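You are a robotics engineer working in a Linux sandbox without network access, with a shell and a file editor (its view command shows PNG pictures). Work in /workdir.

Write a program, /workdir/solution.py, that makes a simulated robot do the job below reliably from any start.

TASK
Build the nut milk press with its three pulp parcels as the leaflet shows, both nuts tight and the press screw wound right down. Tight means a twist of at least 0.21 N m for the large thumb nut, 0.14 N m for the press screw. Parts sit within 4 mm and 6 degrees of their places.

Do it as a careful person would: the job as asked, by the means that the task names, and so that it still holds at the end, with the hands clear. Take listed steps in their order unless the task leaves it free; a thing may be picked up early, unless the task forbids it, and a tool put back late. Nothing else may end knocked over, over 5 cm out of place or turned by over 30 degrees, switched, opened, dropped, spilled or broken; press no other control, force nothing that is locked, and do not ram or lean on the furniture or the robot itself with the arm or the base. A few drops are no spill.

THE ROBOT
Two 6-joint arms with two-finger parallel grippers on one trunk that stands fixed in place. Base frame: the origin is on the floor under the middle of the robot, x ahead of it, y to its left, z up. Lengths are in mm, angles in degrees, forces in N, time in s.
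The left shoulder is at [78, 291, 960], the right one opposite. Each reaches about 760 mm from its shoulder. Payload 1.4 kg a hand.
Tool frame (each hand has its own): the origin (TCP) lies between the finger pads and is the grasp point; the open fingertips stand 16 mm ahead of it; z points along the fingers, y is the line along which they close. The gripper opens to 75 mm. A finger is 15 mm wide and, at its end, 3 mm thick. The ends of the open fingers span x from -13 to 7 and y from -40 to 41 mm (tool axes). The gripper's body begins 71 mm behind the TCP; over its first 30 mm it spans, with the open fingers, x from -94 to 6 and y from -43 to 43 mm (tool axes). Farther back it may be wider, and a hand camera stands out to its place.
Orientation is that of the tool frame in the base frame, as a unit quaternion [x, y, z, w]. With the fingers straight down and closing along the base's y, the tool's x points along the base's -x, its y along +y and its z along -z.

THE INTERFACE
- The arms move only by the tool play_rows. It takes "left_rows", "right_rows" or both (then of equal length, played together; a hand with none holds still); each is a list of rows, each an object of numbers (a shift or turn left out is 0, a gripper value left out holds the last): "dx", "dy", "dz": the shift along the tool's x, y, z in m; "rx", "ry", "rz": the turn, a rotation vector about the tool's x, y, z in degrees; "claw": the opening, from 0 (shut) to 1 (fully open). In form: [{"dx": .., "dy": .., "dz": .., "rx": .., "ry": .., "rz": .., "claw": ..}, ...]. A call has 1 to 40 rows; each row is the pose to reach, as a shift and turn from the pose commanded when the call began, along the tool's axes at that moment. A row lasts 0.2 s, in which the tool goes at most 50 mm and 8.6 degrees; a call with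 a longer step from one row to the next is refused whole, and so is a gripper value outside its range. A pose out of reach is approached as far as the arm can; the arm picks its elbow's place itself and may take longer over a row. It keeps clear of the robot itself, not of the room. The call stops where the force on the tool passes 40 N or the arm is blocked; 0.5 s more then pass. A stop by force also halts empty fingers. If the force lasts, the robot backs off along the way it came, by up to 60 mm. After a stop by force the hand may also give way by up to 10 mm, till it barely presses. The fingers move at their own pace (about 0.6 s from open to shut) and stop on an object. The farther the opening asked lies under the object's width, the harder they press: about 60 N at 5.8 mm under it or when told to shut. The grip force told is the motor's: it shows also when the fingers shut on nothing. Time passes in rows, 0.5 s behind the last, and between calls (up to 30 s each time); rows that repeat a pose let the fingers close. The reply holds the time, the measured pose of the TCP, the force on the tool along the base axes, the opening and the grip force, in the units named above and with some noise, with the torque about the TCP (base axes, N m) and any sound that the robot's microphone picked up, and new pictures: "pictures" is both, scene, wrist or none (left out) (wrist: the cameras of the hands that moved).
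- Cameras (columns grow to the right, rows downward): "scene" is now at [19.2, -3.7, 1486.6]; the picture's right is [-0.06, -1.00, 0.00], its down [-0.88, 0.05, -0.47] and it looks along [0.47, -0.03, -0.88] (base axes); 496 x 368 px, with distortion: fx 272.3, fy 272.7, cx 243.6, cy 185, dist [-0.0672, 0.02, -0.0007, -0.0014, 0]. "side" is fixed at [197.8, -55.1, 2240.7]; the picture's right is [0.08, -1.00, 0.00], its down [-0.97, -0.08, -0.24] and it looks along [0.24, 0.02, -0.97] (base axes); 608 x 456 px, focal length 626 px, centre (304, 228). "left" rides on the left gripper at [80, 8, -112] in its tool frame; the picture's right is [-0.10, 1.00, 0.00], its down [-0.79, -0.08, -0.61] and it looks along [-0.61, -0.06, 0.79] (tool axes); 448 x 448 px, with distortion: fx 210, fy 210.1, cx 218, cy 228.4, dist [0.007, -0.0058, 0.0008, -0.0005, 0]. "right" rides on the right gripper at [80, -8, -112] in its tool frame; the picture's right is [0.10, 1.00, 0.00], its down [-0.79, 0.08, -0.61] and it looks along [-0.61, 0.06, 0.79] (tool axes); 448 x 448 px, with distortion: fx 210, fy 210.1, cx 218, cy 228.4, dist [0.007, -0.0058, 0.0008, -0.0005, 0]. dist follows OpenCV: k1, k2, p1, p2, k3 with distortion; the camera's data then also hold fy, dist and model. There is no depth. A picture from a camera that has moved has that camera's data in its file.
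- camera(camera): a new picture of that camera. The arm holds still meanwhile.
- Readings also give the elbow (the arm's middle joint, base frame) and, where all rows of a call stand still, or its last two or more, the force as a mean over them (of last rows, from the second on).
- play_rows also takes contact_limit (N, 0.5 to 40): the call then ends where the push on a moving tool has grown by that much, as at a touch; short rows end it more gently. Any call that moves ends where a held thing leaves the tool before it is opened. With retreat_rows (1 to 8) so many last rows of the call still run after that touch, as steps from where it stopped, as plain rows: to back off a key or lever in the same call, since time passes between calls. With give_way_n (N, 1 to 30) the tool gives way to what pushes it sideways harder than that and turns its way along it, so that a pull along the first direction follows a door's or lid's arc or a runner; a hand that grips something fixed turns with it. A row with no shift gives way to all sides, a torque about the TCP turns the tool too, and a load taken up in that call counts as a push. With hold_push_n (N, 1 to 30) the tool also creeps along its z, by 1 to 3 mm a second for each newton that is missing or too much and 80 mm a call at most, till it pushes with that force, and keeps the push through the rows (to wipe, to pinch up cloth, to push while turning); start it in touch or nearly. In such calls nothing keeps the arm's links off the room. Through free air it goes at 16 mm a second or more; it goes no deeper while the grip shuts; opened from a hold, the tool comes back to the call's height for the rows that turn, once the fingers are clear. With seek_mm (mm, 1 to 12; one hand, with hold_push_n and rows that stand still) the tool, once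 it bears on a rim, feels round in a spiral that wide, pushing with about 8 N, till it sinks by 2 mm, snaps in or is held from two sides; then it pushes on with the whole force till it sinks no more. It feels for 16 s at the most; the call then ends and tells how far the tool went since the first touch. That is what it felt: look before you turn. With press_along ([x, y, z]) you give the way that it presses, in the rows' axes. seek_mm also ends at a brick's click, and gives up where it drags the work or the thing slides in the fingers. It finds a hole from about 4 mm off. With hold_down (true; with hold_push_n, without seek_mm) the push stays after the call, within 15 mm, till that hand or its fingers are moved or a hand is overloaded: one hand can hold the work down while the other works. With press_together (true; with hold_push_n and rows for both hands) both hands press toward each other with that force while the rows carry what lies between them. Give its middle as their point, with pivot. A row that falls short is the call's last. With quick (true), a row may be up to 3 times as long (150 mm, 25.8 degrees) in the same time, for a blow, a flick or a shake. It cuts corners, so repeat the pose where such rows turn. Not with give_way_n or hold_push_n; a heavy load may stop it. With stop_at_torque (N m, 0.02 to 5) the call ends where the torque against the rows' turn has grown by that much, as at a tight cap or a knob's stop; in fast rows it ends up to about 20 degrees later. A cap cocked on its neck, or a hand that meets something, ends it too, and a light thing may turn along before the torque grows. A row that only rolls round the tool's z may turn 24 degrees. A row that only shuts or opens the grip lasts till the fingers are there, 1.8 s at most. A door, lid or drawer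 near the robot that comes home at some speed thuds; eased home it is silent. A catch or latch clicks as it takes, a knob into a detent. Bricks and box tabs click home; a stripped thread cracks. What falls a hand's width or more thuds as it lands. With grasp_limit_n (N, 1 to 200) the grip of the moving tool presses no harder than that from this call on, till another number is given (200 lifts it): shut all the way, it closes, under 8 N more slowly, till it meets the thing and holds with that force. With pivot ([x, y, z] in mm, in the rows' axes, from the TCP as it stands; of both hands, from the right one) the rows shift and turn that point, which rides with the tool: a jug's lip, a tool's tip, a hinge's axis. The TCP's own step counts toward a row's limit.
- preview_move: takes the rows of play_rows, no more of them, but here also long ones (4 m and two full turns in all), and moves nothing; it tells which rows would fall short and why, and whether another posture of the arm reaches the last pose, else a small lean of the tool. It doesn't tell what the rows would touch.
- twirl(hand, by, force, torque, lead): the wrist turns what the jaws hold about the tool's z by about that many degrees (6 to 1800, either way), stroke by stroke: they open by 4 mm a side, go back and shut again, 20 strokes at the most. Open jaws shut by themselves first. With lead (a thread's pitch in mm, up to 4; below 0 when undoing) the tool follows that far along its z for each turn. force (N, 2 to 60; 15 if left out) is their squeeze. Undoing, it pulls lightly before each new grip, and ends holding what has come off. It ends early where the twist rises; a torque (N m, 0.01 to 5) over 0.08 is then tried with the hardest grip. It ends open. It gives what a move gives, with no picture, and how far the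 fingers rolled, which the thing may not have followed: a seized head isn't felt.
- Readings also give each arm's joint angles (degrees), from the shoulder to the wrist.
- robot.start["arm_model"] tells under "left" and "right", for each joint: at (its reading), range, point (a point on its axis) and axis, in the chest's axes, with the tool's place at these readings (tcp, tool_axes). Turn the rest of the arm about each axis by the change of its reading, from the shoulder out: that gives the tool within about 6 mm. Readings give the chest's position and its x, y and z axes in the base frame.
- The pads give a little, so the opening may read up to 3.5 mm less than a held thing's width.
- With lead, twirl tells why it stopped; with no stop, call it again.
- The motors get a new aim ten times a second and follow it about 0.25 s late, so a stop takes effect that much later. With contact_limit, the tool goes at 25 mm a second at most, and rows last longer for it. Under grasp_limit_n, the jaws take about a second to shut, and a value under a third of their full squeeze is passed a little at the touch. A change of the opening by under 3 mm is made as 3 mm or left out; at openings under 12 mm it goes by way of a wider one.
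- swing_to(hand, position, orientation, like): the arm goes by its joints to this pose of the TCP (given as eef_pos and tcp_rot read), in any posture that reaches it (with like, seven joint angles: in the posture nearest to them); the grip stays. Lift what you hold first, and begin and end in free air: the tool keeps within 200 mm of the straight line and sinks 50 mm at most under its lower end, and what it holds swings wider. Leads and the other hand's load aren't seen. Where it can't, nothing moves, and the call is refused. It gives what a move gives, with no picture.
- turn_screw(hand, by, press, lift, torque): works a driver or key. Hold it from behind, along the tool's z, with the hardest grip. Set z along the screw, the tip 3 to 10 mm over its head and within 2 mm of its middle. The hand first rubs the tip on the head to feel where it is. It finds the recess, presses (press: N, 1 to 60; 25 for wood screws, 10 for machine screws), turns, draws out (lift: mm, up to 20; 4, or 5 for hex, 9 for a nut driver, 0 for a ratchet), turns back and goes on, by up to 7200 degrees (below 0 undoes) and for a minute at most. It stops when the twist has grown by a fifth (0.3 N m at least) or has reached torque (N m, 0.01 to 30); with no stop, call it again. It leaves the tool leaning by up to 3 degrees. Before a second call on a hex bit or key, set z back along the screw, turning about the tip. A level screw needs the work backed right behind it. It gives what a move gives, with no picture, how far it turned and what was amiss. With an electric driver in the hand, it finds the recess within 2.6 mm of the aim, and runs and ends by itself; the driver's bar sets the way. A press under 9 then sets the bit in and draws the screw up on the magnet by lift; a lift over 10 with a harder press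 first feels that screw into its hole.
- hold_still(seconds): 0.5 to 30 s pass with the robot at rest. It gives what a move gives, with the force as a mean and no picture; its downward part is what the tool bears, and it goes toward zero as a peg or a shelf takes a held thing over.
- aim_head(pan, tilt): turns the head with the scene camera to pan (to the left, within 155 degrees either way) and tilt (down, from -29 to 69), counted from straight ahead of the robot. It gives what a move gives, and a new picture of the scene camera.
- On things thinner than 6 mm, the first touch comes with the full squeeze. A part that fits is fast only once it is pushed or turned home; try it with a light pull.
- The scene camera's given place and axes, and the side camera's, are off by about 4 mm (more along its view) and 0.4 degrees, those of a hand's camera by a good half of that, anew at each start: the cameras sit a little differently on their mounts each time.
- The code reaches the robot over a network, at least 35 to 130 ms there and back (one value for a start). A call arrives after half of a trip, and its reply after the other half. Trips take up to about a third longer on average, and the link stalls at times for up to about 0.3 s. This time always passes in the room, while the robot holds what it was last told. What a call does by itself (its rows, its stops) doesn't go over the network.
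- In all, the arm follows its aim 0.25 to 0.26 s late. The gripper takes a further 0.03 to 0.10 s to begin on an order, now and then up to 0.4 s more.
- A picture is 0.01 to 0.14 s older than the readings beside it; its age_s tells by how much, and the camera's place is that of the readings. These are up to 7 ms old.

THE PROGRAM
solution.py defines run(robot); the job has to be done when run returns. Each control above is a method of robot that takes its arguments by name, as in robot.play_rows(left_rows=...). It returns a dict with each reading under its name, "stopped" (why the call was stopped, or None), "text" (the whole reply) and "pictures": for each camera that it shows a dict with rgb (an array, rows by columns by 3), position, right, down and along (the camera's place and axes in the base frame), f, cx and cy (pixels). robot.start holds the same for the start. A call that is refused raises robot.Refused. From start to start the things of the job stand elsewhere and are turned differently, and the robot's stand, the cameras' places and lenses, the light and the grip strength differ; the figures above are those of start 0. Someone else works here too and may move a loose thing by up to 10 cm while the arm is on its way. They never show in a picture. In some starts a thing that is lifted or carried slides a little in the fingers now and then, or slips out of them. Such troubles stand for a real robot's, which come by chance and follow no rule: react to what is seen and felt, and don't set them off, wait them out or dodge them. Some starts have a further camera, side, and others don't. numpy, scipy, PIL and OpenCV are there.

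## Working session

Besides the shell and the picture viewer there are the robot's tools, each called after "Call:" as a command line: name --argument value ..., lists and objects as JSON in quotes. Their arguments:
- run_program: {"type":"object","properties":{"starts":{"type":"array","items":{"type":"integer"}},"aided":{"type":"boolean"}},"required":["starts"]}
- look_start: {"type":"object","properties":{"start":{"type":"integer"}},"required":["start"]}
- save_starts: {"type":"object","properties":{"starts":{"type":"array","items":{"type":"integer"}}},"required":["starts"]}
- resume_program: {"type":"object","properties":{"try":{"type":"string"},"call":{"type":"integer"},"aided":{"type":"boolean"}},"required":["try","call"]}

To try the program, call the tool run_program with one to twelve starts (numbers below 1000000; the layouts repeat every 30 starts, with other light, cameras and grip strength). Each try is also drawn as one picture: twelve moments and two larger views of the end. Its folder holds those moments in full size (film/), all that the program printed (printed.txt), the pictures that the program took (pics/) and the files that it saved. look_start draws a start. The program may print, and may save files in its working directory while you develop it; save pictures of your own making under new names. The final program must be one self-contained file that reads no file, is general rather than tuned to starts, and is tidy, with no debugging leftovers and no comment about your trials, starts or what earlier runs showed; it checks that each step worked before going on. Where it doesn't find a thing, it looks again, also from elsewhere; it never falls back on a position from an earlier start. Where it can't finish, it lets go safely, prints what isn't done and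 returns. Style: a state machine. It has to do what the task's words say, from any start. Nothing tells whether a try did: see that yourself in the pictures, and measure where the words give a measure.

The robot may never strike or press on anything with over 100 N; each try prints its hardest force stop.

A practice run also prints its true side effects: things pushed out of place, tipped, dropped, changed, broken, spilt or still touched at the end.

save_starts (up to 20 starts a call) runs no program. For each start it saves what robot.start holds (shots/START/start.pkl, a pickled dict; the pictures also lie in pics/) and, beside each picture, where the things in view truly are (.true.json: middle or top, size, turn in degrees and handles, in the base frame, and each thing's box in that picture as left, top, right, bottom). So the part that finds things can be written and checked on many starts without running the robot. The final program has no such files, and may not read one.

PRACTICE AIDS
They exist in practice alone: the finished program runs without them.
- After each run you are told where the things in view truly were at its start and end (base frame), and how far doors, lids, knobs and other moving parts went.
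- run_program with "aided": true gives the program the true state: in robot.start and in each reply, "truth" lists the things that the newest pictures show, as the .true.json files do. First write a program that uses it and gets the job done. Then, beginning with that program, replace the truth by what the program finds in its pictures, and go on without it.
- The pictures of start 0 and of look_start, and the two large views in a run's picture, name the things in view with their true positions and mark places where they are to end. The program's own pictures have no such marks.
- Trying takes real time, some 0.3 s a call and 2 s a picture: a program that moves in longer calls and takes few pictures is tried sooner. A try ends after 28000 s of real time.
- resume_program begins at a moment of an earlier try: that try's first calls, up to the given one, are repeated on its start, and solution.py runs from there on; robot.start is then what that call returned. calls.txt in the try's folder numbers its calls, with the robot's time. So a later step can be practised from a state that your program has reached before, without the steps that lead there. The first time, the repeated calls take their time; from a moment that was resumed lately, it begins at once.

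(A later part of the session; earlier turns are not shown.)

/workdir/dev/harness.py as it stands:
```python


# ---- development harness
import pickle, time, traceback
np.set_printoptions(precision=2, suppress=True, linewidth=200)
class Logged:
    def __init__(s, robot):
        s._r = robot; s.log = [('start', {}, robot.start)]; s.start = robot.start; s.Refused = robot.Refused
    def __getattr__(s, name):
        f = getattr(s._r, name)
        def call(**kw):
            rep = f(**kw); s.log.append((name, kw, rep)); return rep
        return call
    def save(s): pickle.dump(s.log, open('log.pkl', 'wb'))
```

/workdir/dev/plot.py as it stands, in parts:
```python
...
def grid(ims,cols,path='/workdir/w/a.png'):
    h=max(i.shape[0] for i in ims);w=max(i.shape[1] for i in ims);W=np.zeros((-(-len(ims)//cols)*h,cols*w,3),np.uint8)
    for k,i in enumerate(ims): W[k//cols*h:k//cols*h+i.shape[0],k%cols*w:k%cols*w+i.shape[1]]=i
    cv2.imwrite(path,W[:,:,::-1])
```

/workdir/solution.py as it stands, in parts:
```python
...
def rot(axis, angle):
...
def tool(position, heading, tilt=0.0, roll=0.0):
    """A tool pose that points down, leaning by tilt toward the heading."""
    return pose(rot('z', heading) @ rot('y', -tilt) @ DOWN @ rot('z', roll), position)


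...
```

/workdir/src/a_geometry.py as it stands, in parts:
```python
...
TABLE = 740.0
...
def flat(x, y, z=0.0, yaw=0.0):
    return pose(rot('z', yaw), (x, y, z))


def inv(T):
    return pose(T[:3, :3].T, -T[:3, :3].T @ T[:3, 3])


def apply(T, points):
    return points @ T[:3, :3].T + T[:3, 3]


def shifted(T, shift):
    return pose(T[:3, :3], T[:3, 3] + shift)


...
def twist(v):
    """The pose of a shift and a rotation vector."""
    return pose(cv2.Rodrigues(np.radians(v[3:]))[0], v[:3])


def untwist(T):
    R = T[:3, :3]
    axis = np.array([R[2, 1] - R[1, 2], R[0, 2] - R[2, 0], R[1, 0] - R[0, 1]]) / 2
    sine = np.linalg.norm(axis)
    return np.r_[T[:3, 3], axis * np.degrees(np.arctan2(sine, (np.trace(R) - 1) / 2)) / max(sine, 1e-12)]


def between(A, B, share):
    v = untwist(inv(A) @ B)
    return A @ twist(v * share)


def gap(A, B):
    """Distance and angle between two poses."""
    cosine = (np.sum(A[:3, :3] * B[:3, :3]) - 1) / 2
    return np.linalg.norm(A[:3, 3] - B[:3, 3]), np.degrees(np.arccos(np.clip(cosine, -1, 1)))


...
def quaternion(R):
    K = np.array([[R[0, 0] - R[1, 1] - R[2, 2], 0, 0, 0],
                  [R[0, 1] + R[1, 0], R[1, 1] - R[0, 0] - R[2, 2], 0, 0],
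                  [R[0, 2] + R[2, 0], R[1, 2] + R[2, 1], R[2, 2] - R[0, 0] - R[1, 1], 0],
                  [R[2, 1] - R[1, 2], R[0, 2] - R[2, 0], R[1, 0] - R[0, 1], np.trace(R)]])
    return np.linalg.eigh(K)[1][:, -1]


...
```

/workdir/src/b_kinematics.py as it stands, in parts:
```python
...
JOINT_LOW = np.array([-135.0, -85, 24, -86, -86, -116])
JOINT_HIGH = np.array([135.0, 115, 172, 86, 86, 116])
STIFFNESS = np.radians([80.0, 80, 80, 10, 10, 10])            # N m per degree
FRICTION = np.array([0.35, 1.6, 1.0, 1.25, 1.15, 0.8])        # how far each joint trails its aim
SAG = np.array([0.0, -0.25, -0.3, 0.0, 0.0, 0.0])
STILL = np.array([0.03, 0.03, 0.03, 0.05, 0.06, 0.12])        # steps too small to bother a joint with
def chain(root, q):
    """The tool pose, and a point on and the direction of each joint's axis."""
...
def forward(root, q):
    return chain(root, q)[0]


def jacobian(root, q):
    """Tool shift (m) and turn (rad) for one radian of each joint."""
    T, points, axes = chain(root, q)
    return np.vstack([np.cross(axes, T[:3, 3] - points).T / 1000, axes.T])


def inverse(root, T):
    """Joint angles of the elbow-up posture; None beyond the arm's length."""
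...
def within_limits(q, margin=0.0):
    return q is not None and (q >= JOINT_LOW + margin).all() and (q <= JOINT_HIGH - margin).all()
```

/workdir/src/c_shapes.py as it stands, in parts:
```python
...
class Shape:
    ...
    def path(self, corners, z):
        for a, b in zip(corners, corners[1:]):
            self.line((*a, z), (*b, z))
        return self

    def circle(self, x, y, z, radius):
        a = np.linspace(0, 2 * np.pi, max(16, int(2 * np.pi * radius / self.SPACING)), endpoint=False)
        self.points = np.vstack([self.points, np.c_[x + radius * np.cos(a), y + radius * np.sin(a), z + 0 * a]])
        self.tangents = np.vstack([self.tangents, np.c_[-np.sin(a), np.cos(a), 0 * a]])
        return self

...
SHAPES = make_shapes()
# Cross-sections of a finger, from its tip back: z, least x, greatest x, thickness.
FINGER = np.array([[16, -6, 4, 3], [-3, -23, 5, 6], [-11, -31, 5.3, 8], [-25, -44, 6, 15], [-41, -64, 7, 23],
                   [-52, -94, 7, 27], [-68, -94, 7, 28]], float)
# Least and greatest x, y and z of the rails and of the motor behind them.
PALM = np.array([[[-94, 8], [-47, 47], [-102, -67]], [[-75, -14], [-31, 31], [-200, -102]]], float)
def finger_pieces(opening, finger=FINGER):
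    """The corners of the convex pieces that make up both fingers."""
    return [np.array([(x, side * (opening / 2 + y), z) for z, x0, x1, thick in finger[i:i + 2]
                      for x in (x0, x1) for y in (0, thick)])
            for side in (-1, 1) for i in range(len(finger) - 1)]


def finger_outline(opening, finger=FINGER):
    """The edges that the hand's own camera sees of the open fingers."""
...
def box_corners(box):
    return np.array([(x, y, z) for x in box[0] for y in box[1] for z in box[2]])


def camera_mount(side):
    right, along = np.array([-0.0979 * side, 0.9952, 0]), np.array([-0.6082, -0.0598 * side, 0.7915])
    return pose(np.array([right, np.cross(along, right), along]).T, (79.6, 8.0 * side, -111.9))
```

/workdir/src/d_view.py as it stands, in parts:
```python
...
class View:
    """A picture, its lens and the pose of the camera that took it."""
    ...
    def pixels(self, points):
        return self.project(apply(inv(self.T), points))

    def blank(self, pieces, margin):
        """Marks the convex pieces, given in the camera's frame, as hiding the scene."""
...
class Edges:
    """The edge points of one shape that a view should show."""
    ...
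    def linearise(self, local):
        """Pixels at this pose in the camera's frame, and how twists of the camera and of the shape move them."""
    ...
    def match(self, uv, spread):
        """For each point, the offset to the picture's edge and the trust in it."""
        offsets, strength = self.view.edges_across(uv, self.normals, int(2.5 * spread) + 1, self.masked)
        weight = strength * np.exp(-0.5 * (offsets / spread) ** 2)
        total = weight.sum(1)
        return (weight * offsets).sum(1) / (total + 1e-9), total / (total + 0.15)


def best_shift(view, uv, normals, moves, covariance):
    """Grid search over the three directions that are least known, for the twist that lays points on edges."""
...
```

View /workdir/w/a.png

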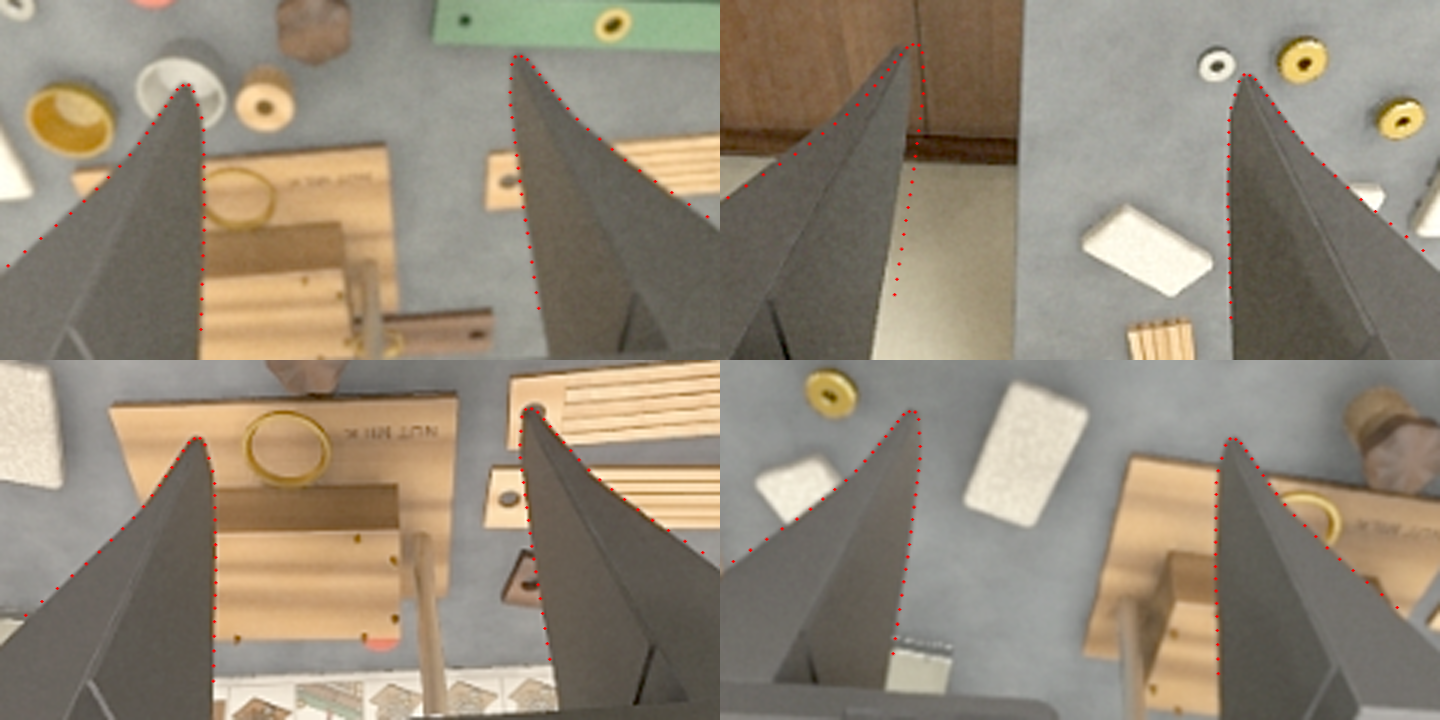

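```bash
cd /workdir
python - <<'E'
s=open('src/c_shapes.py').read()
a=s.index('FINGER = np.array');b=s.index('# Least and greatest')
s=s[:a]+'''FINGER = np.array([[16, -5.8, 5.7, 2.8], [-3, -21.5, 5, 6.6], [-11, -26, 5.3, 8.2], [-25, -35.1, 6, 12.8],
                   [-41, -60, 7, 20], [-52, -94, 7, 27], [-68, -94, 7, 28]])
'''+s[b:]
s=s.replace("(79.6, 8.0 * side, -111.9)","(79.6, 8.0 * side, -112.0)")
open('src/c_shapes.py','w').write(s)
E
cat > src/e_world.py <<'E'


# ------------------------------------------------------------------ what is known of the scene

LYING = np.array([1.0, 1.0, 0.02, 0.01, 0.01, 1.0])        # how a thing on the table may be off, per mm or degree


class Thing:
    """A part. T is its pose in the room, or in the tool's frame while an arm holds it."""

    def __init__(self, kind, T, slots):
        self.kind, self.shape, self.T, self.slots = kind, SHAPES[kind], T, slots
        self.arm = None
        self.fitted = False            # it has its place on the press
        self.quality = None            # how well its edges matched in the newest picture; None if not in view

    @property
    def place(self):
        return self.arm.pose @ self.T if self.arm else self.T


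class World:
    """One Kalman filter over the poses of all things and the errors of the arms, fed with edges in pictures."""
    POINTS_PER_THING = 40

    def __init__(self):
        self.things = []
        self.cov = np.zeros((0, 0))

    def allot(self, sigmas):
        n = len(self.cov)
        self.cov = np.pad(self.cov, (0, len(sigmas)))
        slots = slice(n, n + len(sigmas))
        self.forget(slots, sigmas)
        return slots

    def forget(self, slots, sigmas):
        self.cov[slots] = self.cov[:, slots] = 0
        self.cov[slots, slots] = np.diag(np.square(sigmas))

    def add(self, kind, T, doubt):
        thing = Thing(kind, T, self.allot(np.ones(6)))
        self.things.append(thing)
        self.put(thing, T, LYING * doubt)
        return thing

    def put(self, thing, T, sigmas, arm=None):
        thing.T, thing.arm = T, arm
        self.forget(thing.slots, np.multiply(sigmas, [1, 1, 1, 1, 1, 1 if thing.shape.period else 1e-3]))

    def doubt(self, things, sigmas):
        """Allows for a shift and turn that these things have made together with the first of them."""
        spread = np.zeros((len(self.cov), 6))
        for thing in things:
            link = inv(thing.T) @ things[0].T
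            for k in range(6):
                spread[thing.slots, k] = untwist(link @ twist(np.eye(6)[k] * 0.01) @ inv(link)) * 100 * sigmas[k]
        self.cov += spread @ spread.T

    def of_kind(self, kind):
        return [thing for thing in self.things if thing.kind == kind]

    def correct(self, change, arm):
        for thing in self.things:
            thing.T = thing.T @ twist(change[thing.slots])
        for each in arm.both:
            each.errors += change[each.slots]

    def edges(self, view, arm, things):
        places = {thing: view.T @ inv(arm.mount) @ thing.T if thing.arm is arm else thing.place for thing in self.things}
        blockers = [(thing.shape, T) for thing, T in places.items()]
        found = {}
        for thing in things:
            edges = Edges(view, thing.shape, places[thing], blockers)
            if len(edges) >= max(8, 0.06 * len(thing.shape.points) * min(1, edges.scale)):
                found[thing] = edges
        return found

    def observe(self, view, arm, q):
        """Fits all things in a picture that the arm's camera took at the joint angles q."""
        for thing in self.things:
            thing.quality = None
            if not thing.arm:
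                self.cov[thing.slots, thing.slots] += np.diag(np.square(LYING * [0.1, 0.1, 1, 1, 1, 0.04]))
        arm.age_errors(q)
        camera = np.zeros((6, len(self.cov)))
        camera[:, arm.slots] = arm.camera_derivatives(q)
        things = [thing for thing in self.things if thing.arm in (None, arm)]
        total = np.zeros(len(self.cov))

        def step(change):
            self.correct(change, arm)
            total[:] += change
            view.T = arm.true_pose(q) @ arm.mount

        def rows(thing, edges):
            uv, by_camera, by_thing = edges.linearise(inv(arm.mount if thing.arm else view.T) @ thing.T)
            moves = (by_camera * (not thing.arm)) @ camera
            moves[:, thing.slots] = by_thing
            return uv, moves

        step(total * 0)
        seen = self.edges(view, arm, things)
        standing = [thing for thing in seen if not thing.arm]
        if standing:
            lines = [seen[thing].linearise(inv(view.T) @ thing.T) for thing in standing]
            spread = camera @ self.cov @ camera.T
            turn = best_shift(view, np.vstack([line[0] for line in lines]), np.vstack([seen[t].normals for t in standing]),
                              np.vstack([line[1] for line in lines]), spread)
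            step(self.cov @ camera.T @ np.linalg.solve(spread, turn))
        for spread in (3, 2.2, None, 2, 1.4, 1.1, 0.9, 0.8, 0.8):
            if spread in (3, None, 1.4):
                seen = self.edges(view, arm, things)
            if spread is None:
                for thing, edges in seen.items():
                    uv, moves = rows(thing, edges)
                    own, shift = self.cov[thing.slots, thing.slots], np.zeros(len(total))
                    if thing.arm or not thing.fitted:
                        shift[thing.slots] = best_shift(view, uv, edges.normals, moves[:, thing.slots], own)
                        step(shift)
                continue
            info, pull = np.zeros_like(self.cov), np.zeros(len(total))
            for thing, edges in seen.items():
                uv, moves = rows(thing, edges)
                offsets, trust = edges.match(uv, spread)
                thing.quality = trust.mean()
                noise = 0.3 ** 2 + (0.3 * edges.scale) ** 2 + (0.4 * spread) ** 2
                share = min(1, self.POINTS_PER_THING * np.sqrt(thing.shape.size[0] / 100) / len(edges))
                weights = trust * share * np.clip((thing.quality - 0.25) / 0.2, 0, 1) / noise
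                used = np.r_[arm.slots, thing.slots]
                info[np.ix_(used, used)] += moves[:, used].T @ (moves[:, used] * weights[:, None])
                pull += moves.T @ (weights * offsets)
            after = np.linalg.solve(np.eye(len(total)) + self.cov @ info, self.cov)
            step(after @ (pull + info @ total) - total)
        self.cov = (after + after.T) / 2
E
cat > src/f_arm.py <<'E'


# ------------------------------------------------------------------ moving an arm

class Trouble(Exception):
    """A step didn't work; it may be tried again."""


class Arm:
    """Drives one arm by its joints, making up for their friction and for the errors of their readings."""
    # Errors: the arm's foot, the joints' zeros, their give under load, the tool, and what is left at the present pose.
    PRIOR = np.array([3, 3, 3, 0.4, 0.4, 0.4, 1, 1.2, 1.2, 1.6, 1.6, 1.6, 0.01, 0.12, 0.15, 0.8, 0.8, 0.3,
                      1, 1, 1, 0.4, 0.4, 0.4, 0.8, 0.8, 0.8, 0.25, 0.25, 0.25])
    PULSE_GAIN = np.array([1.0, 1.2, 1.3, 0.7, 0.7, 0.6])

    def __init__(self, robot, world, name):
        self.robot, self.world, self.name = robot, world, name
        self.side = 1 if name == 'left' else -1
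        self.root = np.array([60.0, 300.0 * self.side, 960.0])
        self.mount = camera_mount(self.side)
        self.errors, self.slots = np.zeros(len(self.PRIOR)), world.allot(self.PRIOR)
        self.both = [self]
        self.lag = np.array([SAG - FRICTION, SAG + FRICTION])
        self.threshold = np.tile(1.5 * FRICTION, (2, 1))
        self.held = None
        self.read(robot.start)
        self.aim, self.last_seen_from = self.q.copy(), self.q.copy()

    def read(self, reply):
        r = reply[self.name + '_joint angles']
        q = np.array([-self.side * r[0], r[1], r[3], r[4], self.side * (r[5] - 90), -self.side * r[6]])
        J = np.radians(jacobian(self.root, q)[:3] * 1000)
        miss = reply[self.name + '_eef_pos'] - forward(self.root, q)[:3, 3]
        self.q = q + J.T @ np.linalg.solve(J @ J.T + 4 * np.eye(3), miss)
        self.opening = reply[self.name + '_opening']
        self.reply = reply

    # -- the true pose

    def true_pose(self, q, errors=None):
        e = self.errors if errors is None else errors
        T, points, axes = chain(self.root, q)
        centres = np.array([(points[1] + points[2]) / 2, (points[2] + points[3]) / 2, points[4], apply(T, np.array([-44, 0, -90.0]))])
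        weights = np.array([0.0137, 0.0098, 0.0069, 0.0069]) * (np.arange(6)[:, None] < (2, 3, 5, 6))
        levers = weights @ centres - weights.sum(1)[:, None] * points
        load = levers[:, 0] * axes[:, 1] - levers[:, 1] * axes[:, 0]
        bent = forward(np.zeros(3), q + e[6:12] + e[12:18] * load)
        return shifted(twist(e[:6]) @ bent @ twist(e[18:24] + e[24:]), self.root)

    def camera_derivatives(self, q):
        back = inv(self.true_pose(q) @ self.mount)
        return np.array([untwist(back @ self.true_pose(q, self.errors + 0.01 * unit) @ self.mount) * 100
                         for unit in np.eye(len(self.errors))]).T

    def age_errors(self, q):
        """What the error model left over at the last picture holds the less, the farther the arm has gone since."""
        keep = 0.9 * np.exp(-np.linalg.norm(q - self.last_seen_from) / 40)
        self.last_seen_from = q
        local, cov = slice(self.slots.stop - 6, self.slots.stop), self.world.cov
        self.errors[-6:] *= keep
        cov[local] *= keep
        cov[:, local] *= keep
        cov[local, local] += np.diag(self.PRIOR[-6:] ** 2 * (1 - keep ** 2))

    @property
    def pose(self):
        return self.true_pose(self.q)

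    def solve(self, T, margin=0.0, rounds=2):
        """The readings at which the tool truly is at T; None if it can't get there."""
        q = inverse(self.root, T)
        for share in (0.02, 0.05):
            if q is None:
                q = inverse(self.root, shifted(T, share * (self.root - T[:3, 3])))
        if not within_limits(q, -8):
            return None
        for _ in range(rounds):
            q = inverse(self.root, T @ inv(self.true_pose(q)) @ forward(self.root, q))
            if q is None:
                return None
        return q if within_limits(q, margin) else None

    # -- rows

    def rows(self, aims, claw=None):
        back = inv(forward(self.root, self.aim))
        rows = []
        for aim in aims:
            step = untwist(back @ forward(self.root, aim)) * (0.001, 0.001, 0.001, 1, 1, 1)
            rows.append(dict(zip(('dx', 'dy', 'dz', 'rx', 'ry', 'rz'), step.tolist())))
            if claw is not None:
                rows[-1]['claw'] = float(np.clip(claw / 75, 0, 1))
        return rows

    def send(self, aims, claw=None, **options):
        """Gives the motors these aims, one for each row."""
        steps, last = [], self.aim
        for aim in np.clip(aims, JOINT_LOW - (1.5, 1.5, 8, 1.5, 1.5, 1.5), JOINT_HIGH + 1.5):
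            distance, angle = gap(forward(self.root, last), forward(self.root, aim))
            n = int(max(distance / 46, angle / 8)) + 1
            steps += [last + (aim - last) * (i + 1) / n for i in range(n)]
            last = aim
        for i in range(0, len(steps), 40):
            part = steps[i:i + 40]
            extra = options if i + 40 >= len(steps) else {}
            self.read(self.robot.play_rows(**{self.name + '_rows': self.rows(part, claw)}, **extra))
            self.aim = part[-1]
            if self.reply['stopped'] or any('out of reach' in key for key in self.reply):
                self.aim = self.q + SAG
                raise Trouble(f'the {self.name} arm was stopped: {self.reply["stopped"]}')

    def jump(self, q):
        """Goes to q in free air by an absolute command, after which the motors' aim is known."""
        T = forward(self.root, q)
        self.read(self.robot.swing_to(hand=self.name, position=T[:3, 3].tolist(), orientation=quaternion(T[:3, :3]).tolist()))
        self.aim = q.copy()

    def lead(self, goals):
        """Aims that make the joints pass through the goals in spite of their friction."""
        at, aim, aims = self.q, self.aim, []
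        for goal in goals:
            moves = np.abs(goal - at) > STILL
            aim = np.where(moves, goal + self.lag[(goal > at).astype(int), range(6)], aim)
            at = np.where(moves, goal, at)
            aims.append(aim)
        return aims

    def push(self, force):
        """How much further the aims must lie for the tool to exert this force (N, room axes)."""
        return jacobian(self.root, self.q)[:3].T @ force / STIFFNESS

    def follow(self, goals, claw=None, **options):
        aims = self.lead(goals)
        self.send(aims + aims[-1:], claw, **options)

    def relax(self, claw=None, rows=1, **options):
        """Puts every aim in the middle of its joint's friction, so that nothing creeps or presses."""
        self.send([self.q + SAG] * rows, claw, **options)

    def pulse(self, change):
        """Moves joints by less than they slip when pulled steadily."""
        before, middle, way = self.q, self.q + SAG, (change > 0).astype(int)
        moves = np.abs(change) > STILL
        size = moves * np.sign(change) * (self.threshold[way, range(6)] + np.abs(change) / self.PULSE_GAIN)
        self.send([middle + size, middle + moves * change])
        missing = np.clip((change - (self.q - before)) * np.sign(change), -0.5, 0.3) / self.PULSE_GAIN
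        self.threshold[way, range(6)] += 0.6 * moves * missing
        self.threshold = np.clip(self.threshold, FRICTION, 2.5 * FRICTION)

    def pace(self, corners, speed=1.0):
        """Rows along straight stretches of joint space, easing out at the end."""
        dense = [corners[0]]
        for a, b in zip(corners, corners[1:]):
            n = int(np.abs(b - a).max() / 4) + 1
            dense += [a + (b - a) * (i + 1) / n for i in range(n)]
        poses = [forward(self.root, q) for q in dense]
        times = np.cumsum([0] + [max(np.max(np.divide(gap(A, B), (40, 7))), 1e-6) / speed for A, B in zip(poses, poses[1:])])
        n = int(times[-1]) + 2
        share = np.r_[0.4, np.ones(n - 2), 0.5, 0.15]
        moments = np.cumsum(share) / share.sum() * times[-1]
        return list(np.array([np.interp(moments, times, column) for column in np.array(dense).T]).T)

    def line(self, T, speed=0.4):
        """Rows along the straight line from the tool's pose to T."""
        start = self.pose
        n = int(np.max(np.divide(gap(start, T), (10, 3)))) + 1
        corners = [self.solve(between(start, T, (i + 1) / n)) for i in range(n)]
        if any(q is None for q in corners):
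            raise Trouble(f'the {self.name} arm does not reach along a line')
        return self.pace([self.q] + corners, speed)

    # -- looking

    def view(self):
        """A new picture of the hand's camera, with the hand blanked out."""
        view = View(self.robot.camera(camera=self.name)['pictures'][self.name])
        view.q, view.opening = self.q, self.opening
        return view

    def take_in(self, view):
        pieces = finger_pieces(view.opening) + [box_corners(box) for box in PALM]
        view.blank([apply(inv(self.mount), piece) for piece in pieces], 2)
        self.world.observe(view, self, view.q)
        return view

    def look(self):
        return self.take_in(self.view())

    def find_mount(self, views):
        """Finds the camera's place on the hand from the open fingers, which are the same in all these views."""
        view = views[0]
        shared = view.smooth
        view.smooth = np.median([each.smooth for each in views], axis=0).astype(np.float32)
        prior, shift = np.diag([2.0, 2.0, 2.5, 0.15, 0.15, 0.15]) ** 2, np.zeros(6)
        for spread in (None, 2, 1.5, 1.2, 1, 0.8, 0.8):
            view.T = camera_mount(self.side) @ twist(shift)
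            edges = Edges(view, finger_outline(view.opening), np.eye(4), masked=False)
            uv, moves, _ = edges.linearise(inv(view.T))
            if spread is None:
                shift = best_shift(view, uv, edges.normals, moves, prior)
            else:
                offsets, trust = edges.match(uv, spread)
                shift = np.linalg.solve(np.linalg.inv(prior) + moves.T @ (moves * trust[:, None]),
                                        moves.T @ (trust * (offsets + moves @ shift)))
        self.mount, view.smooth = camera_mount(self.side) @ twist(shift), shared
E
cat > dev/load.py <<'E'
import sys,glob,json,pickle,time;sys.path.insert(0,'/workdir/dev')
for f in sorted(glob.glob('/workdir/src/*.py')): exec(compile(open(f).read(),f,'exec'))
from plot import *
np.set_printoptions(precision=2,suppress=True,linewidth=200)
KIND={'press base':'base','catch cup':'cup','brass sieve':'sieve','drip pan':'pan','short drain rack':'short rack','pulp parcel':'parcel','long press rack':'rack','pressing board':'board','red thrust block':'block','green cross bar':'bar','steel collar':'collar','large thumb nut':'nut'}
def truth(s):
    th={}
    for f in glob.glob(f'/workdir/shots/{s%30}/pics/*.true.json'):
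        for t in json.load(open(f))['things']: th[(t['name'],tuple(t['centre']))]=t
    return [(KIND[t['name']],flat(*t['centre'][:2],TABLE,t['yaw'])@flat(0,18*(t['name']=='drip pan'))) for t in th.values()]
def overlay(view,items,z=2,gain=.7):
    im=cv2.resize((255*(view.rgb/255.)**gain).astype(np.uint8),None,fx=z,fy=z,interpolation=cv2.INTER_CUBIC)
    e=cv2.resize(view.free,None,fx=z,fy=z,interpolation=0);im[(cv2.dilate(e,np.ones((2,2)))>e)]=(0,0,255)
    for sh,T in items:
        ed=Edges(view,sh,T,items)
        for p in view.pixels(apply(T,ed.points)): cv2.circle(im,tuple(np.round(((p+.5)*z-.5)*16).astype(int)),12,(0,255,255),-1,cv2.LINE_AA,4)
    return im
E
cat > dev/t_ekf.py <<'E'
exec(open('/workdir/dev/load.py').read())
L=pickle.load(open('/workdir/runs/008_start0/log.pkl','rb'))
class R: start=L[0][2]
W=World();arms={n:Arm(R,W,n) for n in('left','right')}
for a in arms.values(): a.both=list(arms.values())
rng=np.random.default_rng(0);tr=truth(0)
for k,T in tr: W.add(k,T@flat(*rng.normal(0,3,2),0,rng.normal(0,2)),5)
V={n:[] for n in arms}
for name,kw,rep in L[1:]:
    for c,p in (rep.get('pictures') or {}).items():
        if c in arms: arms[c].read(rep);v=View(p);v.q=arms[c].q;v.opening=75;V[c].append(v)
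ims=[]
for c,a in arms.items():
    a.find_mount(V[c]);print(untwist(inv(camera_mount(a.side))@a.mount))
    for v in V[c]:
        t=time.time();b=a.true_pose(v.q);a.take_in(v);print(c,'%.2fs'%(time.time()-t),untwist(inv(b)@a.true_pose(v.q)),untwist(inv(forward(a.root,v.q))@a.true_pose(v.q)),a.errors[-6:],[round(float(t.quality),1) for t in W.things if t.quality is not None])
        ims.append(overlay(v,[(t.shape,t.T) for t in W.things],1.5)[:480][::-1,::-1])
    print(a.errors.reshape(-1,6))
for t,(k,T) in zip(W.things,tr): print(k,untwist(inv(T)@t.T)[[0,1,5]],t.T[:2,3]-T[:2,3])
grid(ims[::2],3)
E
python dev/t_ekf.py
```

```text
[ 0.62 -1.67  0.15 -0.03  0.01  0.03]
left 0.18s [ 3.43  2.58 -4.19 -2.47  0.99 -1.83] [ 3.43  2.58 -4.19 -2.47  0.99 -1.83] [-0.04 -0.09 -0.09 -0.08  0.04 -0.04] [0.8, 0.8, 0.8, 0.8, 0.9]
left 0.16s [-1.06  1.55 -1.22  0.22 -0.37 -0.19] [-0.34  5.38 -4.11 -2.43 -0.31 -2.03] [-0.24  0.09 -0.02  0.07 -0.1  -0.05] [0.8, 0.7, 0.7, 0.8, 0.8, 0.8, 0.8, 0.8, 0.8]
left 0.19s [-1.5  -1.26 -1.54  0.28  0.4  -0.31] [ 3.73  4.13 -7.21 -1.59  2.02 -2.34] [-0.17 -0.11 -0.45  0.13  0.11 -0.09] [0.8, 0.7, 0.7, 0.8, 0.7, 0.8, 0.7, 0.7, 0.8, 0.8, 0.9, 0.7, 0.8, 0.8]
left 0.21s [ 0.1  -3.75  1.27 -0.31  0.25  0.68] [-0.52  1.01 -3.92 -2.69  1.06 -1.73] [-0.32 -1.27 -0.23 -0.08  0.24  0.3 ] [0.8, 0.7, 0.8, 0.8, 0.7, 0.7, 0.8, 0.7, 0.7, 0.7, 0.8, 0.6, 0.9, 0.8]
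left 0.17s [-1.08 -0.72  1.76  0.68 -0.42 -0.23] [ 0.83 -1.23 -3.76 -1.49  1.8  -1.92] [-0.98 -0.98  0.5   0.35 -0.09  0.13] [0.8, 0.6, 0.7, 0.8, 0.8, 0.9, 0.7, 0.8, 0.8, 0.8]
left 0.08s [ 1.11 -0.77  0.75 -0.41  0.11  0.  ] [ 2.93 -2.23 -2.67 -2.23  1.45 -1.96] [-0.21 -1.06  0.6  -0.02 -0.04  0.14] [0.7, 0.8, 0.9]
[[ 2.27 -1.99  3.59 -0.16 -0.1  -0.09]
 [-0.58 -0.22  0.04  1.26  2.83 -2.49]
 [-0.    0.04 -0.    0.33  0.06 -0.  ]
 [-0.67  0.26 -0.12  0.21 -0.05 -0.19]
 [-0.21 -1.06  0.6  -0.02 -0.04  0.14]]
[ 0.22 -0.44  5.5  -0.06  0.01  0.03]
right 0.15s [-3.59 -1.18 -4.01 -2.29 -0.32 -0.17] [-3.59 -1.18 -4.01 -2.29 -0.32 -0.17] [-0.08 -0.12 -0.07 -0.08  0.04 -0.01] [0.8, 0.8, 0.9, 0.8, 0.7, 0.7, 0.4, 0.8]
right 0.18s [ 2.03 -2.28  3.08  0.52 -0.46  0.04] [-0.5  -2.37 -2.33 -1.82 -0.   -0.13] [ 0.16 -0.36  0.79  0.   -0.19  0.  ] [0.8, 0.8, 0.8, 0.9, 0.8, 0.7, 0.8, 0.7, 0.8, 0.8, 0.4, 0.8, 0.8]
right 0.18s [ 0.14  3.91 -2.55  0.16 -0.08  0.19] [ 3.03  3.35 -2.72 -1.52 -0.7   0.03] [ 0.04  0.42 -0.07  0.05 -0.07  0.1 ] [0.8, 0.8, 0.8, 0.9, 0.8, 0.8, 0.8, 0.9, 0.8, 0.8, 0.9, 0.8]
right 0.20s [-0.15  0.15  1.13  0.29  0.45 -0.49] [ 1.74 -0.03 -4.64 -1.36  0.41 -0.59] [-0.34  0.63 -0.01  0.17  0.15 -0.25] [0.8, 0.7, 0.8, 0.8, 0.9, 0.9, 0.8, 0.7, 0.9, 0.8, 0.8, 0.9]
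right 0.19s [ 0.2   0.9   1.59 -0.43 -0.44  0.39] [ 0.22  0.19 -2.87 -1.85 -0.81 -0.13] [-0.17  0.91  0.74 -0.12 -0.22  0.05] [0.8, 0.8, 0.8, 0.8, 0.8, 0.7, 0.9, 0.8, 0.9, 0.8, 0.8]
right 0.08s [ 2.17 -1.16 -0.09  0.16 -0.06 -0.21] [-0.8  -1.55 -2.47 -1.91 -0.6  -0.24] [ 0.99  0.08  0.54  0.01 -0.28 -0.12] [0.8, 0.9, 0.8, 0.8]
[[-1.22 -5.06  0.24 -0.16 -0.36 -0.02]
 [-0.12 -0.19 -0.3   0.55  1.64 -0.25]
 [ 0.    0.06 -0.04  0.19  0.06  0.  ]
 [-0.93 -0.01 -0.04 -0.33 -0.39 -0.02]
 [ 0.99  0.08  0.54  0.01 -0.28 -0.12]]
base [ 0.67  0.05 -0.01] [ 0.06 -0.67]
cup [ 1.18 -1.    0.72] [ 0.55 -1.44]
sieve [ 0.78  0.22 -1.41] [ 0.17 -0.79]
pan [ 1.47  0.5  -0.25] [ 0.5  -1.47]
short rack [ 1.05 -1.88  0.54] [ 1.47 -1.57]
parcel [-1.15 -1.55  0.37] [-1.13 -1.57]
rack [-1.53  0.57 -0.18] [0.54 1.54]
parcel [-1.24 -0.76  0.  ] [-1.27 -0.72]
rack [-0.19 -0.5  -0.47] [0.14 0.52]
parcel [ 2.72 -0.56  0.07] [-2.02 -1.91]
board [-0.36 -0.02 -0.76] [-0.03  0.36]
block [ 0.82 -1.14  0.71] [-1.06 -0.92]
bar [0.69 0.84 0.38] [-0.75  0.79]
collar [19.1   1.12  3.03] [-0.12 19.13]
collar [0.99 1.28 0.53] [-0.44 -1.56]
nut [ 1.79 -1.04  3.92] [-0.04 -2.07]
```

View /workdir/w/a.png

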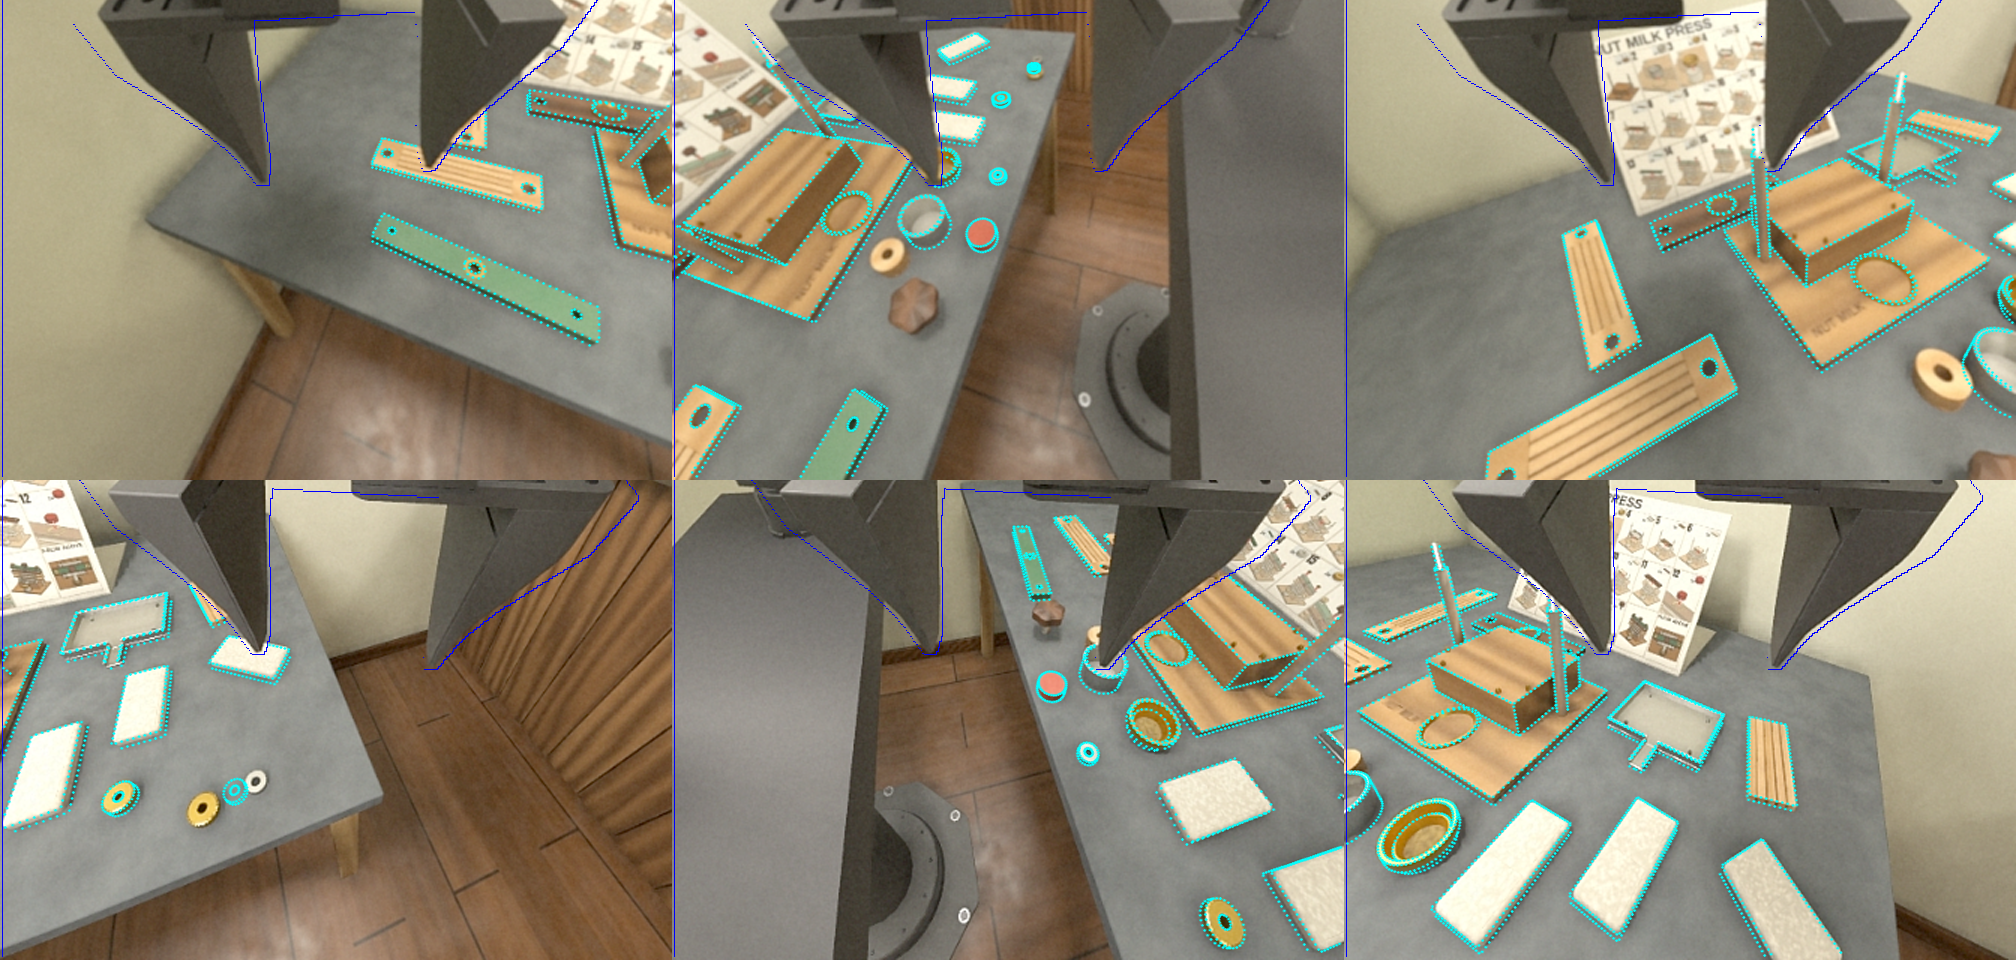

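```bash
cd /workdir
cat >> dev/harness.py <<'E'
KIND={'press base':'base','catch cup':'cup','brass sieve':'sieve','drip pan':'pan','short drain rack':'short rack','pulp parcel':'parcel','long press rack':'rack','pressing board':'board','red thrust block':'block','green cross bar':'bar','steel collar':'collar','large thumb nut':'nut'}
def at(a, r, head, z, tilt=0, roll=0):
    return tool(np.r_[a.root[:2] + r * rot('z', head)[:2, 0], z], head, tilt, roll)
def true_things(truth):
    if isinstance(truth, dict): truth = truth['things']
    return [(KIND[t['name']], flat(*t['centre'][:2], TABLE, t['yaw']) @ flat(0, 18 * (t['name'] == 'drip pan'))) for t in truth]
E
cat > dev/t_back.py <<'E'
def run(robot):
    R = Logged(robot)
    try:
        W = World(); a = Arm(R, W, 'left')
        a.jump(inverse(a.root, at(a, 230, a.q[0], 1030, 10)))
        def go(T): a.follow(a.pace([a.q, inverse(a.root, T)]))
        for r, head, z, tilt, roll in [(280, -25, 1000, 8, 0), (280, 10, 1000, 5, 30), (260, 0, 1000, 8, -25), (260, 0, 940, 5, 0), (300, 0, 880, 5, 0)]:
            go(at(a, r, head, z, tilt, roll)); a.view()
        for j in range(6):
            for d in (2.5, -1, -1.5, 1):
                a.follow([a.q + np.eye(6)[j] * d * k for k in (.5, 1)]); a.relax(rows=2); a.view()
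        for j in (3, 4):
            for d in (.3, .3, .3, -.3, -.3, -.3, -.3, .3, .3):
                a.pulse(np.eye(6)[j] * d); a.view()
    except Exception: traceback.print_exc()
    R.save()
E
cat > dev/mk.sh <<'E'
cd /workdir; cat src/*.py dev/harness.py "$@" > solution.py; python -m py_compile solution.py
E
sh dev/mk.sh dev/t_back.py
```

```text
(no output)
```

Call:
run_program --starts '[62]'

```text
start 62: the program ran to its end; ended at 94 s after 119 calls; force stops 0; side effects: none; picture: runs/010_start62/film.png
truly, at the start (base frame, mm): press base middle [437.0, 300.0, 846.0], turned -99.0 degrees; catch cup middle [256.0, 125.0, 758.0], turned 0.0 degrees; brass sieve middle [227.0, 7.0, 752.0], turned -123.0 degrees; drip pan middle [538.0, 78.0, 748.0], turned -90.0 degrees; short drain rack middle [706.0, 18.0, 745.0], turned 17.0 degrees; pulp parcel middle [362.0, 115.0, 748.0], turned 13.0 degrees; long press rack middle [381.0, 622.0, 744.0], turned 93.0 degrees; pulp parcel middle [385.0, 31.0, 748.0], turned 2.0 degrees; long press rack middle [464.0, 566.0, 744.0], turned -90.0 degrees; pulp parcel middle [326.0, -162.0, 748.0], turned -92.0 degrees; pressing board middle [566.0, 580.0, 748.0], turned 86.0 degrees; red thrust block middle [193.0, 517.0, 748.0], turned -39.0 degrees; green cross bar middle [281.0, 640.0, 747.0], turned 95.0 degrees; steel collar middle [455.0, -86.0, 744.0], turned 76.0 degrees; steel collar middle [394.0, -63.0, 744.0], turned 132.0 degrees; large thumb nut middle [299.0, -14.0, 747.0], turned -95.0 degrees
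truly, at the end (base frame, mm): press base middle [437.0, 300.0, 846.0], turned -99.0 degrees; catch cup middle [256.0, 125.0, 758.0], turned 0.0 degrees; brass sieve middle [227.0, 7.0, 752.0], turned -123.0 degrees; drip pan middle [538.0, 78.0, 748.0], turned -90.0 degrees; short drain rack middle [706.0, 18.0, 745.0], turned 17.0 degrees; pulp parcel middle [362.0, 115.0, 748.0], turned 13.0 degrees; long press rack middle [381.0, 622.0, 744.0], turned 93.0 degrees; pulp parcel middle [385.0, 31.0, 748.0], turned 2.0 degrees; long press rack middle [464.0, 566.0, 744.0], turned -90.0 degrees; pulp parcel middle [326.0, -162.0, 748.0], turned -92.0 degrees; pressing board middle [566.0, 580.0, 748.0], turned 86.0 degrees; red thrust block middle [193.0, 517.0, 748.0], turned -39.0 degrees; green cross bar middle [281.0, 640.0, 747.0], turned 95.0 degrees; steel collar middle [455.0, -86.0, 744.0], turned 76.0 degrees; steel collar middle [394.0, -63.0, 744.0], turned 132.0 degrees; large thumb nut middle [299.0, -14.0, 747.0], turned -95.0 degrees
```

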